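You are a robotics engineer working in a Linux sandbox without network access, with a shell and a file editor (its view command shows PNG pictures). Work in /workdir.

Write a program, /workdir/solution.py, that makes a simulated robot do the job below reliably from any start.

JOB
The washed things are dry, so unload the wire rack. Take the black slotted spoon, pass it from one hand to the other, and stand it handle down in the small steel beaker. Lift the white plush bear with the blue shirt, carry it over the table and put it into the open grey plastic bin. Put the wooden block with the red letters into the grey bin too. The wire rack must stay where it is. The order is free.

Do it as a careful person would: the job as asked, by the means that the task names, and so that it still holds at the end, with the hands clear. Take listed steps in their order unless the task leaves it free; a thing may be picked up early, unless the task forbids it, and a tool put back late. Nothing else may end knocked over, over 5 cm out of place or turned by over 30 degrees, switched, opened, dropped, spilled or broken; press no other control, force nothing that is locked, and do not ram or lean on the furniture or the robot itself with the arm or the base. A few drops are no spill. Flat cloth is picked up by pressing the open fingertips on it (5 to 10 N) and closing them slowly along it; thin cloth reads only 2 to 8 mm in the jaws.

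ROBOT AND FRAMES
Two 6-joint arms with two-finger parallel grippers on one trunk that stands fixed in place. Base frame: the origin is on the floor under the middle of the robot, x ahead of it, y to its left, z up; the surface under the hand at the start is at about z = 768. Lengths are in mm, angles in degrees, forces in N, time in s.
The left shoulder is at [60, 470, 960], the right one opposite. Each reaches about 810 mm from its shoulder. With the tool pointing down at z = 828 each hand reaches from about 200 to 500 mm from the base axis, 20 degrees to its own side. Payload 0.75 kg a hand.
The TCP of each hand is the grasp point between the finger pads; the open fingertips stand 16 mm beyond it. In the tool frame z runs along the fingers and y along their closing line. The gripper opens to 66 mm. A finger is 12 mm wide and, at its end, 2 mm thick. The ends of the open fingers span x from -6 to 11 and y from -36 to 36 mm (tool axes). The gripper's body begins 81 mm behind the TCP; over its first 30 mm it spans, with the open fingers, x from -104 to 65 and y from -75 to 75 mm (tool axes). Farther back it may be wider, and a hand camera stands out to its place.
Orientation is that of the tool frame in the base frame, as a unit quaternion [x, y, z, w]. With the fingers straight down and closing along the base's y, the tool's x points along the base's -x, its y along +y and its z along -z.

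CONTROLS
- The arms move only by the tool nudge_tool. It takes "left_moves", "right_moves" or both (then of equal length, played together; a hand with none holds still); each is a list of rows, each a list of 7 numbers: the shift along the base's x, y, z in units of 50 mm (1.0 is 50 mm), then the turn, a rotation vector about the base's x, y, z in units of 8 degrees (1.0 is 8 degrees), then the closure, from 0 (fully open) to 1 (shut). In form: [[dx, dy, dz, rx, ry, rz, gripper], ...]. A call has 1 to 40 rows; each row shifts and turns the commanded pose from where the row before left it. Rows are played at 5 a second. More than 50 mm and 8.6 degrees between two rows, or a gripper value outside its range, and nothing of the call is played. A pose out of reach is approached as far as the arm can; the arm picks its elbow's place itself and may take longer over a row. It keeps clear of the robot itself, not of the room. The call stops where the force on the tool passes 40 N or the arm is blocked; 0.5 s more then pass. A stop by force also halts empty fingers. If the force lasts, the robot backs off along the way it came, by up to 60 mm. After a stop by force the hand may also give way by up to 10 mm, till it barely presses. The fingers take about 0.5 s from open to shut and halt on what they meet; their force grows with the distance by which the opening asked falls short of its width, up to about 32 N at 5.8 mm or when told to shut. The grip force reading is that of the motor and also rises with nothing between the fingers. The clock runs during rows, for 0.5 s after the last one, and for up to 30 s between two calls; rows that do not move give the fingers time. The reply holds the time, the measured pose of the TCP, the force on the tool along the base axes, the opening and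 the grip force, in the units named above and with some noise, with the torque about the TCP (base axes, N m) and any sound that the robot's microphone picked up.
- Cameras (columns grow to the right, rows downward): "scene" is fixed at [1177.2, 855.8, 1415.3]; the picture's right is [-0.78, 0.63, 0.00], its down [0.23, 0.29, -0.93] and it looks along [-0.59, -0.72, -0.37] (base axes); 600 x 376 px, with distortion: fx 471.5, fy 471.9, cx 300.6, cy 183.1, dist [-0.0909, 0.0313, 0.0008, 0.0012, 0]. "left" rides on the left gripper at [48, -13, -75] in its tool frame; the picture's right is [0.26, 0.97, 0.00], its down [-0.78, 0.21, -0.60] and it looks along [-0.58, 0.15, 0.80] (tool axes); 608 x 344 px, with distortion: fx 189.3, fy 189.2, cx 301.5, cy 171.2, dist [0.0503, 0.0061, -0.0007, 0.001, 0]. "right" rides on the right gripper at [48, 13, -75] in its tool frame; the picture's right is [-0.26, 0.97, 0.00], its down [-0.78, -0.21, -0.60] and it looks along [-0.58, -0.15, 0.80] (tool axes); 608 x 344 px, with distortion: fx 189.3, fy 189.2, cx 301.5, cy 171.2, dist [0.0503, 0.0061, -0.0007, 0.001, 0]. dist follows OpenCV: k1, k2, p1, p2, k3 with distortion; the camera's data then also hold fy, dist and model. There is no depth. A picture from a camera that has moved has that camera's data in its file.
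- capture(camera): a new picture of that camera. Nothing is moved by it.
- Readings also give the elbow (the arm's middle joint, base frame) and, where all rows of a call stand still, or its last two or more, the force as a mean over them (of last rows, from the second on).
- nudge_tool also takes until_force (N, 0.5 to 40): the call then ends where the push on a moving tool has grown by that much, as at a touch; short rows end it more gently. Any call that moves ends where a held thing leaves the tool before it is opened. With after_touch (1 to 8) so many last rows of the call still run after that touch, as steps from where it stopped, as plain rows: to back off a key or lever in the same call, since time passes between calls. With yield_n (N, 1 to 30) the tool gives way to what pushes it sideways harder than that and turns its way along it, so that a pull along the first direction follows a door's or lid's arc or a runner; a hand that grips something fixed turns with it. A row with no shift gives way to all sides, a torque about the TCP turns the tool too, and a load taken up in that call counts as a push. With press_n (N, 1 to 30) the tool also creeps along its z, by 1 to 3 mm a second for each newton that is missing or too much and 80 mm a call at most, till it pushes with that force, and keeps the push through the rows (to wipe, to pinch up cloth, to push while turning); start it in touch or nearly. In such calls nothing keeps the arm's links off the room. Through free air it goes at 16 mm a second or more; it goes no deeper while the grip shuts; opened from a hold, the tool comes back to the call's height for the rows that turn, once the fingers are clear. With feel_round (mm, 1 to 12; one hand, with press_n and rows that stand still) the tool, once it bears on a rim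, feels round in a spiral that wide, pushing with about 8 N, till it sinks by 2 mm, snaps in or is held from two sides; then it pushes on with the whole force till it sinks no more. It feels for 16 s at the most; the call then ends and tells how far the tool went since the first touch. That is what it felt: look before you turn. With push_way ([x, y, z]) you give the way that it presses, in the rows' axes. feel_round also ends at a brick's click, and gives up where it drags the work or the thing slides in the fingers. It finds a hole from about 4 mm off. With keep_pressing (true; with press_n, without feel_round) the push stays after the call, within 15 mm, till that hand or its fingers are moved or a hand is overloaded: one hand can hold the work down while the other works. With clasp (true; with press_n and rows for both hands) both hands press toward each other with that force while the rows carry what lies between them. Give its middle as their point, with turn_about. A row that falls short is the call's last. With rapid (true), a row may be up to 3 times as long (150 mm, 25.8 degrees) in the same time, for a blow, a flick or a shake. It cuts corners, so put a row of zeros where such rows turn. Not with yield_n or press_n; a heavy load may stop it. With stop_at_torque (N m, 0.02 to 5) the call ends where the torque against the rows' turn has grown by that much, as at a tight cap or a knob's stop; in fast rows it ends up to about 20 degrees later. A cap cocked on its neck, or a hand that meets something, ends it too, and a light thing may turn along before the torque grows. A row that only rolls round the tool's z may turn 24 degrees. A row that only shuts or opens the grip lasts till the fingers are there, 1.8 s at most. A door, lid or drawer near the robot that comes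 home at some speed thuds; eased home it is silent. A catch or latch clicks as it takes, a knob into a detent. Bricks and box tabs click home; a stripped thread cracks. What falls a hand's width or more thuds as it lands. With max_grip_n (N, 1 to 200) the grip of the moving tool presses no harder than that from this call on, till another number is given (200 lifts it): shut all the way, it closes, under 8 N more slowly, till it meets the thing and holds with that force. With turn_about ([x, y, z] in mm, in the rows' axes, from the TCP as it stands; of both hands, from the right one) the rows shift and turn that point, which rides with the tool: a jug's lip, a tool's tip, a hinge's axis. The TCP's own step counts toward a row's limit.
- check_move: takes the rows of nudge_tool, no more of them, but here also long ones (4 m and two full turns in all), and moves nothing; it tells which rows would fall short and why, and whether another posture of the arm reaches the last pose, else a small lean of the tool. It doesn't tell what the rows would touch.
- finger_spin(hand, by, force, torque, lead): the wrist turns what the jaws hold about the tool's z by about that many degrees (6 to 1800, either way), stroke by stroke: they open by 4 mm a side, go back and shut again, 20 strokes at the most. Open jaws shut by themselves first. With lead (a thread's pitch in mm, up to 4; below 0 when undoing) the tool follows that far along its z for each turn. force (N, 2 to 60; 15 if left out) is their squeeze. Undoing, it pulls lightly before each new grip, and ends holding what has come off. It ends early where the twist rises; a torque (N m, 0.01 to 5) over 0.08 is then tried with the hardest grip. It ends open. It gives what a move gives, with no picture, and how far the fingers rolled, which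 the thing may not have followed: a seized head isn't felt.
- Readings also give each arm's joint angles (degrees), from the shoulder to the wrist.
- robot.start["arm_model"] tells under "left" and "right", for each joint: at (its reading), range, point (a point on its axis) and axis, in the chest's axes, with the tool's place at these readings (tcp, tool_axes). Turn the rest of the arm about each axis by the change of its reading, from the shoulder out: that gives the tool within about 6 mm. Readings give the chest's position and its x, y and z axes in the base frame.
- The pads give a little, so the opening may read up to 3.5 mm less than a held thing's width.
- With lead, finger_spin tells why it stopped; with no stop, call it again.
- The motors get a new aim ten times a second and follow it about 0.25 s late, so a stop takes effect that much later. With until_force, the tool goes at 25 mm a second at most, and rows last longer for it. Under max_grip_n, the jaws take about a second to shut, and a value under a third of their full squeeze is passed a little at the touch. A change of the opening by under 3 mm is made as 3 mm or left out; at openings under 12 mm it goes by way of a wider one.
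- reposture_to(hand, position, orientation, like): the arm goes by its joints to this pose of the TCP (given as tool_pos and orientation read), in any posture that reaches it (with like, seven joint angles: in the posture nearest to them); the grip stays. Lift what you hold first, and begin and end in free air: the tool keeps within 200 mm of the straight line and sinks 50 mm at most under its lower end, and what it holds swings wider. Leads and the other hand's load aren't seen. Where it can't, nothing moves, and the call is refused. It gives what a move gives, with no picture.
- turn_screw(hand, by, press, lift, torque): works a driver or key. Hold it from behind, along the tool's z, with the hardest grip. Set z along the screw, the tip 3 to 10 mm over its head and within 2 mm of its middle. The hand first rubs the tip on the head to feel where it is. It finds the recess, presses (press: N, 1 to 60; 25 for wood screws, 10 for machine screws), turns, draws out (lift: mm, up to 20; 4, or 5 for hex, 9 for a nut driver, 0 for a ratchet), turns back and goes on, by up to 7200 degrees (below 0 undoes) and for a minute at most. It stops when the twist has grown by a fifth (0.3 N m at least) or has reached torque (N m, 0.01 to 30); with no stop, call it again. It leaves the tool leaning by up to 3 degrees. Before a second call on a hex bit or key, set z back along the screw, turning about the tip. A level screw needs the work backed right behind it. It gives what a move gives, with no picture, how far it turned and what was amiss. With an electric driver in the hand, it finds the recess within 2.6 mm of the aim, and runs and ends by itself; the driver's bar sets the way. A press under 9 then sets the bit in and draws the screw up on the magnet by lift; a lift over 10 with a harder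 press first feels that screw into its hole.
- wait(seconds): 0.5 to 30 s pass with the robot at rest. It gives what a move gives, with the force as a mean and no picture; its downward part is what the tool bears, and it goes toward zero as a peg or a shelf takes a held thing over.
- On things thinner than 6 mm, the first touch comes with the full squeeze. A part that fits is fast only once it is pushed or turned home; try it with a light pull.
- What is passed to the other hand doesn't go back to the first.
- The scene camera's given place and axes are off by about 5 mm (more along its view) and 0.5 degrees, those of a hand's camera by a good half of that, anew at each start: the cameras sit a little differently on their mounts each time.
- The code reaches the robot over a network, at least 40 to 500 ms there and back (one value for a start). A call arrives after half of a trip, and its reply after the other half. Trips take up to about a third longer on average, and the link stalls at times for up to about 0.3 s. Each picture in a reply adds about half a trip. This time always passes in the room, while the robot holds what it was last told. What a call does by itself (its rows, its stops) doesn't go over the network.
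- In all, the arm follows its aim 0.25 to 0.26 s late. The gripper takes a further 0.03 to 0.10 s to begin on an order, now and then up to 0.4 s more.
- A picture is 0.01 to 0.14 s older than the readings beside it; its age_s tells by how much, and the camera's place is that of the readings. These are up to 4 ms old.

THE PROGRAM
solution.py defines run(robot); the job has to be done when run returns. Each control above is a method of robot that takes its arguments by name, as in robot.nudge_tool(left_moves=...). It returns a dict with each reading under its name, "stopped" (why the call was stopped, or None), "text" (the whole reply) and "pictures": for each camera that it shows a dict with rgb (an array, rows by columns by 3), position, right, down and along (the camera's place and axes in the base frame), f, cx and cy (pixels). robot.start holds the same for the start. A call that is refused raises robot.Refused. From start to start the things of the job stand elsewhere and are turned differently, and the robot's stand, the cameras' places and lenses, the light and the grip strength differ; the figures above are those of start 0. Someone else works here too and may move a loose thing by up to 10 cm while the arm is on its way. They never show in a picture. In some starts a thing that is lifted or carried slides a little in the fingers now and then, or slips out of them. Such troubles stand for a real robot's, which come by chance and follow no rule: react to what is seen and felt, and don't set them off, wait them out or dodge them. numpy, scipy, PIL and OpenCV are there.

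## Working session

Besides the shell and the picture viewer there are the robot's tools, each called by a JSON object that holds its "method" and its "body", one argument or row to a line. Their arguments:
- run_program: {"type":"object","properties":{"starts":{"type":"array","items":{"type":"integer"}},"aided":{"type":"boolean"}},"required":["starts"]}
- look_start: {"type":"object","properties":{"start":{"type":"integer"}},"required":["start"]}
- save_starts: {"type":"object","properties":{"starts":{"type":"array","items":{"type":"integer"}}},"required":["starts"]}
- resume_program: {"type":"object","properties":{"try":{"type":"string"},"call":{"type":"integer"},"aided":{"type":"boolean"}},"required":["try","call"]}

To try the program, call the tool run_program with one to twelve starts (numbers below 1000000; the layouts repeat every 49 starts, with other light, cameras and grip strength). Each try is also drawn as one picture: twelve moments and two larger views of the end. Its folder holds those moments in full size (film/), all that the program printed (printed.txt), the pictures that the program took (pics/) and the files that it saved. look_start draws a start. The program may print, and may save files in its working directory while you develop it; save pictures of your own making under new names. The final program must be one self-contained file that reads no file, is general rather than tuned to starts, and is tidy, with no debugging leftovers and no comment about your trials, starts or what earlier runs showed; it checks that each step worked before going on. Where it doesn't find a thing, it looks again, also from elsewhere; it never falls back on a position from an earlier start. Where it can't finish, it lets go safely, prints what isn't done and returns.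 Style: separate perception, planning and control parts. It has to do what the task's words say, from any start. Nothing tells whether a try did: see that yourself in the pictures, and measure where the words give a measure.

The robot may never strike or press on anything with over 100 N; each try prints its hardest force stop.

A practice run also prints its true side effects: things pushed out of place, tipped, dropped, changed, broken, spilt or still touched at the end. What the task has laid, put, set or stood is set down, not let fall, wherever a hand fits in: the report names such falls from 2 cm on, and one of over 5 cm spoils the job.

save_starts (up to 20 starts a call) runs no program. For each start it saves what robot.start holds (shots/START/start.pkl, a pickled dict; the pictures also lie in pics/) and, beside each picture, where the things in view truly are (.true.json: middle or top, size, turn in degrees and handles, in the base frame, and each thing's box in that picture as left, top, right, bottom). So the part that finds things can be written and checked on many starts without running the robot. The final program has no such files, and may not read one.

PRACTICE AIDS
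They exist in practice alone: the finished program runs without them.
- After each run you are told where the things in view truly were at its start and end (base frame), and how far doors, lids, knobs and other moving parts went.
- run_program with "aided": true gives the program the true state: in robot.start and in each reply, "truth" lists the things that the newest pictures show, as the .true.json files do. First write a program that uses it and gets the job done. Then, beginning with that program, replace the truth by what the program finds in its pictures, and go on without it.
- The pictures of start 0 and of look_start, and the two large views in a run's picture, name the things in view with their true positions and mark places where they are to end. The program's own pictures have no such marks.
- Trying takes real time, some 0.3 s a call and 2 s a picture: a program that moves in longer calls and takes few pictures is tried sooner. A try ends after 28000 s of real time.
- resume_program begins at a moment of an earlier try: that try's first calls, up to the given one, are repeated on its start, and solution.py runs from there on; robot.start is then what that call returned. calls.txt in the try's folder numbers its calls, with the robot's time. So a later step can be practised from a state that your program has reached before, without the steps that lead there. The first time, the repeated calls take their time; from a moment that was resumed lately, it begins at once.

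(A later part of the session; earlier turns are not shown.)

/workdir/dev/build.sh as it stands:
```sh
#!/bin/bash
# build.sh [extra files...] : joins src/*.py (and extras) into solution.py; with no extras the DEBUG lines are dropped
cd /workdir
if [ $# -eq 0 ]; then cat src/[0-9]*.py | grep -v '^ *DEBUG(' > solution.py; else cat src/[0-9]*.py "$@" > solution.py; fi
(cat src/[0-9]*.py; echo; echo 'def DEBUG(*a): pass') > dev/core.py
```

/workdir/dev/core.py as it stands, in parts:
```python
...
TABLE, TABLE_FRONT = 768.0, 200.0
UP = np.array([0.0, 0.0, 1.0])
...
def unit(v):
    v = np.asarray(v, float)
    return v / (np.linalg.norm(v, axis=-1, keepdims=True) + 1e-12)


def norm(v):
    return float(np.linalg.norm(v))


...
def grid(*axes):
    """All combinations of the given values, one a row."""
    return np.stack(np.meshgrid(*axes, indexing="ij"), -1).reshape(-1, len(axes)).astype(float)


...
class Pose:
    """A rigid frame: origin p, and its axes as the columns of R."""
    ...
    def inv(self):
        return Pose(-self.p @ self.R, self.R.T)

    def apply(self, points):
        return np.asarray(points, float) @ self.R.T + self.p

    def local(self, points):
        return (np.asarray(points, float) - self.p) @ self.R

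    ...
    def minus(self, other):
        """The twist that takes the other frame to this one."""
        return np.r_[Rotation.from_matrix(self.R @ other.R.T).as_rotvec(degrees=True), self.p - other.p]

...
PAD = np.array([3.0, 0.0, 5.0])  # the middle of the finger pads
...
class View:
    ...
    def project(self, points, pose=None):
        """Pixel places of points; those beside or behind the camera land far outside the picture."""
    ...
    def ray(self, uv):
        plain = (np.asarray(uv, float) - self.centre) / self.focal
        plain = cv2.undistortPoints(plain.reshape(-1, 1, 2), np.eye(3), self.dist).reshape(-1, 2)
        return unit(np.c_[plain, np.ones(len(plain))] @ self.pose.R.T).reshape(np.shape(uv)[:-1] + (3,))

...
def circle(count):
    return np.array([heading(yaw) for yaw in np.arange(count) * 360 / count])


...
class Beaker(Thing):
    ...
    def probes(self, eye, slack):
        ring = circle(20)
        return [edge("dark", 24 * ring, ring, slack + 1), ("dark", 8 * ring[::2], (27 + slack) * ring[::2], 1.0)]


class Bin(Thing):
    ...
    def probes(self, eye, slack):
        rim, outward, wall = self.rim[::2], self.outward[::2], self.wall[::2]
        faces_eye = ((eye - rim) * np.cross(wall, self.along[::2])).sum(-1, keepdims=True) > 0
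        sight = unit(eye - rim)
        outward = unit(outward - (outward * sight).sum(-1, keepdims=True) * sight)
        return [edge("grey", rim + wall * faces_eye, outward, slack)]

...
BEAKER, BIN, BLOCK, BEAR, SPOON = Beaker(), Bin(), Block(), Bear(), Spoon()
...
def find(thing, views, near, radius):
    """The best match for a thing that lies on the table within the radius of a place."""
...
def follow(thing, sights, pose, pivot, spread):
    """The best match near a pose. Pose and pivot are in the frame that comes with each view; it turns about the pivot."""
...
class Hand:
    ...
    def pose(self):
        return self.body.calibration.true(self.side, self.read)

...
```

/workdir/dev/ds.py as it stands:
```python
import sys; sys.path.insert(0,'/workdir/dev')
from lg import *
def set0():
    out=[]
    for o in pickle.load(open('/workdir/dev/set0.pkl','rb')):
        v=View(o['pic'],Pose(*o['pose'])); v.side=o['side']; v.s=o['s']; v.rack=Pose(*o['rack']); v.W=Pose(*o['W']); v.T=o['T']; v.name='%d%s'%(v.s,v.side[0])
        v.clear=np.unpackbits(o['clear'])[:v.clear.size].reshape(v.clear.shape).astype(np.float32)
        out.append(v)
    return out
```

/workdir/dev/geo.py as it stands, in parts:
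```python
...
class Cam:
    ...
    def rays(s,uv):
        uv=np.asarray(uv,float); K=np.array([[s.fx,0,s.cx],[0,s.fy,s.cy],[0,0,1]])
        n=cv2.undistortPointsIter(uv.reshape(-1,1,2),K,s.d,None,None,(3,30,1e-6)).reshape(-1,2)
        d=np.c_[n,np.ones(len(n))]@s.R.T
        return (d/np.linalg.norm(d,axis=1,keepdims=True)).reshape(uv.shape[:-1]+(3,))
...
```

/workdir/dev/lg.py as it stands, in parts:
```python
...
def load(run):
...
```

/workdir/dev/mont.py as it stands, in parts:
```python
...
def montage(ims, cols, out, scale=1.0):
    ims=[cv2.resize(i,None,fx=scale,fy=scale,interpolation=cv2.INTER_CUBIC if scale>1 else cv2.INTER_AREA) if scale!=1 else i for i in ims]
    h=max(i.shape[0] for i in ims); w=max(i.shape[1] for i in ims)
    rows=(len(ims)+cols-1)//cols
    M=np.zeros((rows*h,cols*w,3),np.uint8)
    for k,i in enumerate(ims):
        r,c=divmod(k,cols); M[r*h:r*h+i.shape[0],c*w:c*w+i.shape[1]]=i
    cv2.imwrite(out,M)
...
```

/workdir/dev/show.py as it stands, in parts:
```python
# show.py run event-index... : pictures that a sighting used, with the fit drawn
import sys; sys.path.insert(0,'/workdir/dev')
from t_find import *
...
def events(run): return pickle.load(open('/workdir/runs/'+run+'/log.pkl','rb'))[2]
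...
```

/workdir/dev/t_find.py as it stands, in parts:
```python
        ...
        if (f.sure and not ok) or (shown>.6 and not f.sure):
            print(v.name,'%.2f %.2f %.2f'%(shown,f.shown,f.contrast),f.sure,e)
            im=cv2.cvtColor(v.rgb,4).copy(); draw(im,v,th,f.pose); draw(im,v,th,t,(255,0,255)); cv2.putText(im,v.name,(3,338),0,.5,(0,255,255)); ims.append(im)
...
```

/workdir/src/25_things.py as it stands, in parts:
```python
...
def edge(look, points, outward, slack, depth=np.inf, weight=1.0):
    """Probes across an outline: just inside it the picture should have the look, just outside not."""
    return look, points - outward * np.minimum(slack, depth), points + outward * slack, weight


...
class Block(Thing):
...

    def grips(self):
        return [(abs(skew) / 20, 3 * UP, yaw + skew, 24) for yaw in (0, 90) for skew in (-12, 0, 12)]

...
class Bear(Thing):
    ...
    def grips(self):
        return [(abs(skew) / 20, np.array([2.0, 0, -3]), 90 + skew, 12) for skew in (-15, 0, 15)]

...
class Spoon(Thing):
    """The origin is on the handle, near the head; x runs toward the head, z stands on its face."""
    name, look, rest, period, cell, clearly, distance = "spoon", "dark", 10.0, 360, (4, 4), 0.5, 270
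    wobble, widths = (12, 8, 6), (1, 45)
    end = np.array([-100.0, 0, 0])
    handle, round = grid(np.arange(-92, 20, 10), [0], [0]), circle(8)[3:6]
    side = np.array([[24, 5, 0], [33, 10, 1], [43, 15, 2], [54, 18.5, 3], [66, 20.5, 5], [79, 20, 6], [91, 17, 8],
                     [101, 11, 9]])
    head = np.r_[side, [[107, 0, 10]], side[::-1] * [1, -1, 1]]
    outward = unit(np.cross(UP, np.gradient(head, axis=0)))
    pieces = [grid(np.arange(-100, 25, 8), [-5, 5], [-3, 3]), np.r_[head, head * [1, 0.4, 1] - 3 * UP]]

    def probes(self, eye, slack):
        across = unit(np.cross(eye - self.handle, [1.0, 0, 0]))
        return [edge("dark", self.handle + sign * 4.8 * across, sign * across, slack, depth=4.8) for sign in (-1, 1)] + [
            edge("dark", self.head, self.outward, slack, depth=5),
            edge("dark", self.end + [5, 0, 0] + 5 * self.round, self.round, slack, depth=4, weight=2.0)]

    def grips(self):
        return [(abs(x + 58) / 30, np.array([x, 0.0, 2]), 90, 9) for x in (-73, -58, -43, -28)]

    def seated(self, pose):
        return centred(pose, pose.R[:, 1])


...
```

View /workdir/view/a.png

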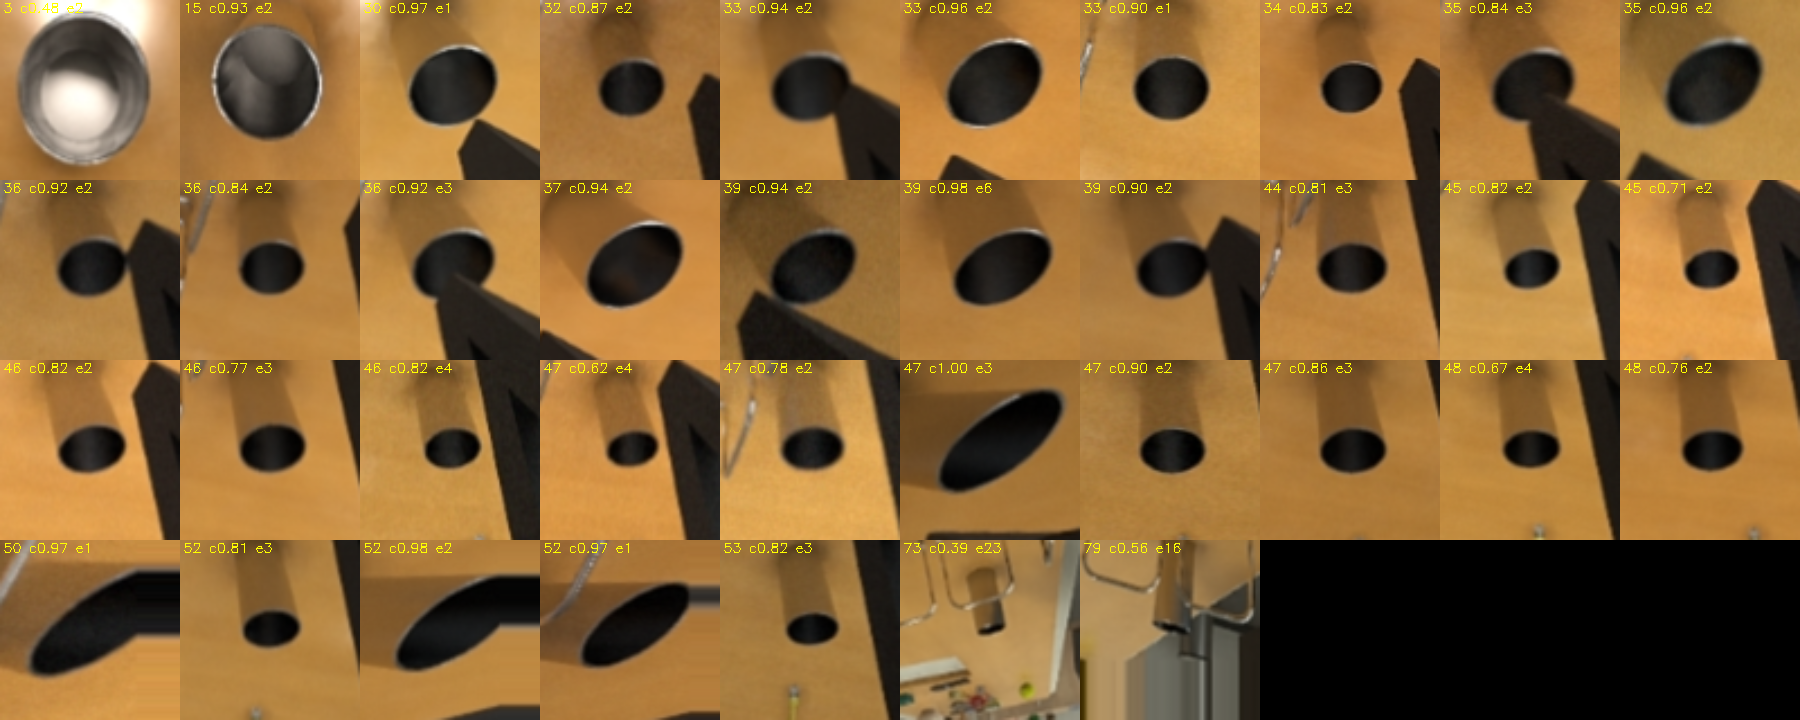

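```bash
cd /workdir && cat > dev/t_sp.py <<'EOF'
import sys; sys.path.insert(0,'/workdir/dev')
from show import *
log,V=load('008_start0'); E=events('008_start0'); ims=[]
def zoom(v,pose,label,size=150):
    u=v.project(pose.apply([0,0,0])); sc=4
    im=cv2.resize(cv2.cvtColor(v.rgb,4),None,fx=sc,fy=sc,interpolation=cv2.INTER_CUBIC)
    eye=pose.local(v.pose.p)[None,None]
    for look,i,o,w in SPOON.probes(eye,np.full((1,1,1),1e-3)):
        for q in v.project(pose.apply(((i+o)/2).reshape(-1,3))): cv2.circle(im,(int((q[0]+.5)*sc),int((q[1]+.5)*sc)),2,(0,255,0),-1)
    c=v.project(pose.apply([[-100,0,0],[107,0,10]])).mean(0)
    im=cv2.getRectSubPix(im,(900,800),(float(c[0]*sc),float(c[1]*sc))); cv2.putText(im,label,(3,20),0,.7,(0,255,255),2); return im
place=None
for n in (66,68,71):
    e=[e for e in E if e['n']==n][0]; v=[v for v in V if v.n==n][0]; t=Pose(*e['true'])
    if place is None: f=find(SPOON,[v],t.p,60); place=f.pose
    else: f=follow(SPOON,[(v,place)],Pose(),np.zeros(3),[1,1,4,5,5,1]); place=place@f.pose
    print(n,'%.2f %.2f %.2f'%(f.contrast,f.shown,f.in_view),place.apply([4,0,4])-t.p,Rotation.from_matrix(place.R).as_euler('xyz',degrees=True))
    ims.append(zoom(v,place,str(n)))
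e=[e for e in E if e['n']==81][0]; vs=[v for v in V if v.n in (80,81)]; hand=vs[0].hands['right'][0]; held=hand.inv()@Pose(*e['pose'])
f=follow(SPOON,[(v,hand) for v in vs],held,PAD,[6,10,4,8,2,3]); print('%.2f %.2f %.2f'%(f.contrast,f.shown,f.in_view),f.pose.apply(SPOON.end),f.pose.minus(held))
ims.append(zoom(vs[1],hand@f.pose,'81'))
montage(ims,2,'/workdir/view/a.png')
EOF
python dev/t_sp.py
```

```text
66 0.72 0.81 1.00 [2.2 0.2 0.6] [   0.5    4.  -173.7]
68 0.51 1.00 1.00 [2.7 0.4 0.5] [   0.5    4.7 -174.7]
71 0.49 1.00 1.00 [1.3 0.2 0.1] [   0.4    5.  -173.5]
0.73 0.66 0.69 [29.8 -3.1 -6.2] [-1.5 -1.3  0.5 -1.3 -0.  -0.7]
```

View /workdir/view/a.png

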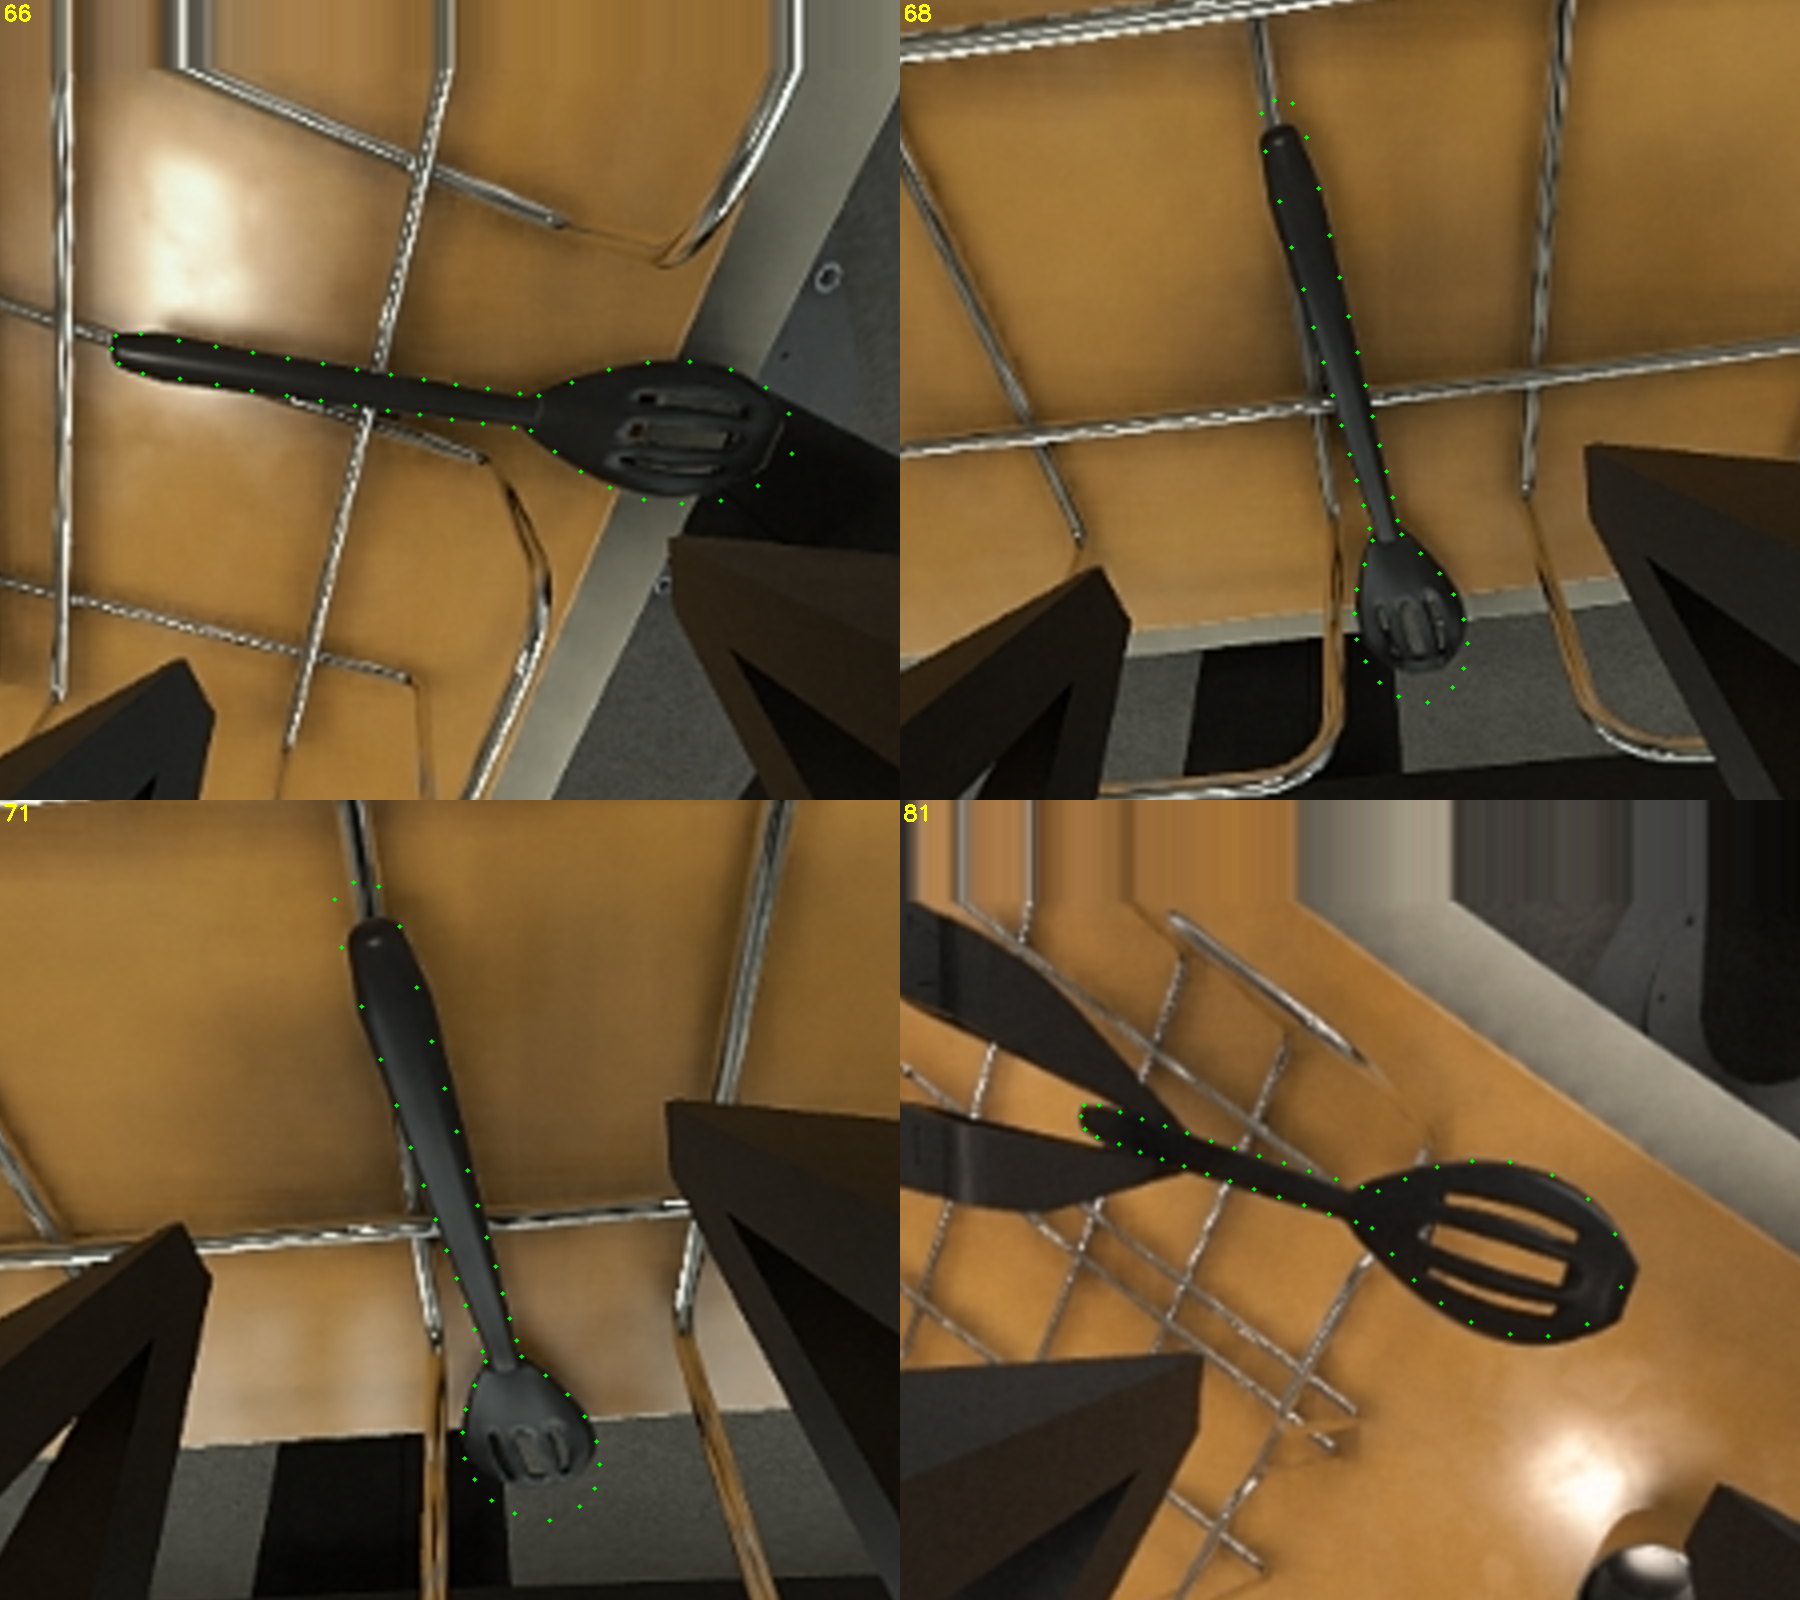

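```bash
cd /workdir && cat >> dev/t_sp.py <<'EOF'
if len(sys.argv)>1:
    L={'end':[(110,349),(377,124),(372,118)],'neck':[(532,411),(487,541),(507,567)],'tip':[(777,447),(520,671),(545,686)],'slot0':[(630,430),(505,598),(521,626)],'slot1':[(737,440),(516,655),(537,666)]}
    place=None; rays={k:[] for k in L}
    for i,n in enumerate((66,68,71)):
        e=[e for e in E if e['n']==n][0]; v=[v for v in V if v.n==n][0]; t=Pose(*e['true'])
        if place is None: place=find(SPOON,[v],t.p,60).pose
        else: place=place@follow(SPOON,[(v,place)],Pose(),np.zeros(3),[1,1,4,5,5,1]).pose
        c=v.project(place.apply([[-100,0,0],[107,0,10]])).mean(0)
        for k in L: rays[k].append((v.pose.p,v.ray((c*4-[449.5,399.5]+L[k][i]+.5)/4-.5)))
    for k in L:
        A=sum(np.eye(3)-np.outer(d,d) for p,d in rays[k]); b=sum((np.eye(3)-np.outer(d,d))@p for p,d in rays[k]); X=np.linalg.solve(A,b)
        print(k,t.local(X)+[0,0,t.p[2]-TABLE],[round(norm(np.cross(X-p,d)),1) for p,d in rays[k]])
    print([t for t in log[0][2]['truth'] if 'spoon' in t['name']])
EOF
python dev/t_sp.py 1
```

```text
66 0.72 0.81 1.00 [2.2 0.2 0.6] [   0.5    4.  -173.7]
68 0.51 1.00 1.00 [2.7 0.4 0.5] [   0.5    4.7 -174.7]
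71 0.49 1.00 1.00 [1.3 0.2 0.1] [   0.4    5.  -173.5]
0.73 0.66 0.69 [29.8 -3.1 -6.2] [-1.5 -1.3  0.5 -1.3 -0.  -0.7]
end [-103.5    0.2   26. ] [0.2, 0.8, 0.6]
neck [15.5  1.1 10.4] [0.6, 1.1, 0.6]
tip [104.3   0.   -8.9] [1.3, 3.5, 2.6]
slot0 [48.3  0.5  5. ] [0.9, 2.0, 1.2]
slot1 [89.8 -0.1 -7. ] [0.5, 1.8, 1.4]
[{'name': 'slotted spoon', 'centre': [341.0, -96.0, 779.0], 'size': [41.0, 12.0, 208.0], 'yaw': -84.0, 'tilt': 99, 'foot_top_z': [758.0, 801.0]}]
```

```bash
cd /workdir && python - <<'EOF'
p='src/25_things.py'
s=open(p).read()
a=s.index("    end = np.array([-100.0, 0, 0])"); b=s.index("    def grips(self):\n        return [(abs(x + 58)")
s=s[:a]+'''    end = np.array([-100.0, 0, 0])
    handle, round = grid(np.arange(-92, 20, 10), [0], [0]), circle(8)[3:6]
    girth = np.interp(handle[:, :1], [-92, -75, 18], [4.6, 5.3, 3.6])
    side = np.array([[23, 5.5, -1], [33, 11.5, -2], [43, 16, -3], [54, 19, -4], [66, 20.5, -5], [79, 20, -6],
                     [91, 17, -7], [102, 10.5, -7]])
    head = np.r_[side, [[107, 0, -7]], side[::-1] * [1, -1, 1]]
    outward = unit(np.cross(UP, np.gradient(head, axis=0)))
    pieces = [grid(np.arange(-100, 25, 8), [-5, 5], [-4, 4]), np.r_[head, head * [1, 0.4, 1] + 4 * UP]]

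    def probes(self, eye, slack):
        across = unit(np.cross(eye - self.handle, [1.0, 0, 0]))
        sides = [edge("dark", self.handle + way * self.girth, way, slack, self.girth) for way in (across, -across)]
        return sides + [edge("dark", self.head, self.outward, slack, depth=5),
                        edge("dark", self.end + [4, 0, 0] + 4 * self.round, self.round, slack, depth=4, weight=2.0)]

'''+s[b:]
s=s.replace('"spoon", "dark", 10.0, 360, (4, 4), 0.5, 270','"spoon", "dark", 11.0, 360, (4, 4), 0.5, 270').replace("wobble, widths = (12, 8, 6), (1, 45)","wobble, widths = (12, 12, 7), (1, 45)")
open(p,'w').write(s)
EOF
dev/build.sh dev/logwrap.py; python dev/t_sp.py; cp view/a.png view/b.png;  python dev/t_find.py spoon lr 130 | grep -v False
```

```text
66 0.76 0.81 1.00 [-0.4 -1.7  7.3] [  -0.3    6.7 -174. ]
68 0.58 1.00 1.00 [ 1.  -0.2  6.5] [   0.1    7.4 -174.6]
71 0.56 1.00 1.00 [ 1.7 -0.7  6.6] [  -0.2    7.7 -174. ]
0.87 0.62 0.68 [30.3 -2.9 -7.4] [ 0.4 -2.   0.  -1.1 -0.3 -3. ]
21r 0.64 0.87 0.60 True [  79.7    9.9   -1.6 -176.5]
38r 0.47 0.83 0.51 True [ 90.7  13.8  -1.3 -10.1]
43r 0.55 0.91 0.56 True [  85.7   13.    -4.8 -172.6]
spoon 119 visible 40 good 16 false 3 contrast [0.64 0.74 0.81] wrong [0.5  0.59 0.91] err [-3.21 -0.55 -1.33  2.17] [2.75 0.73 1.17 3.42] time 0.23
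```

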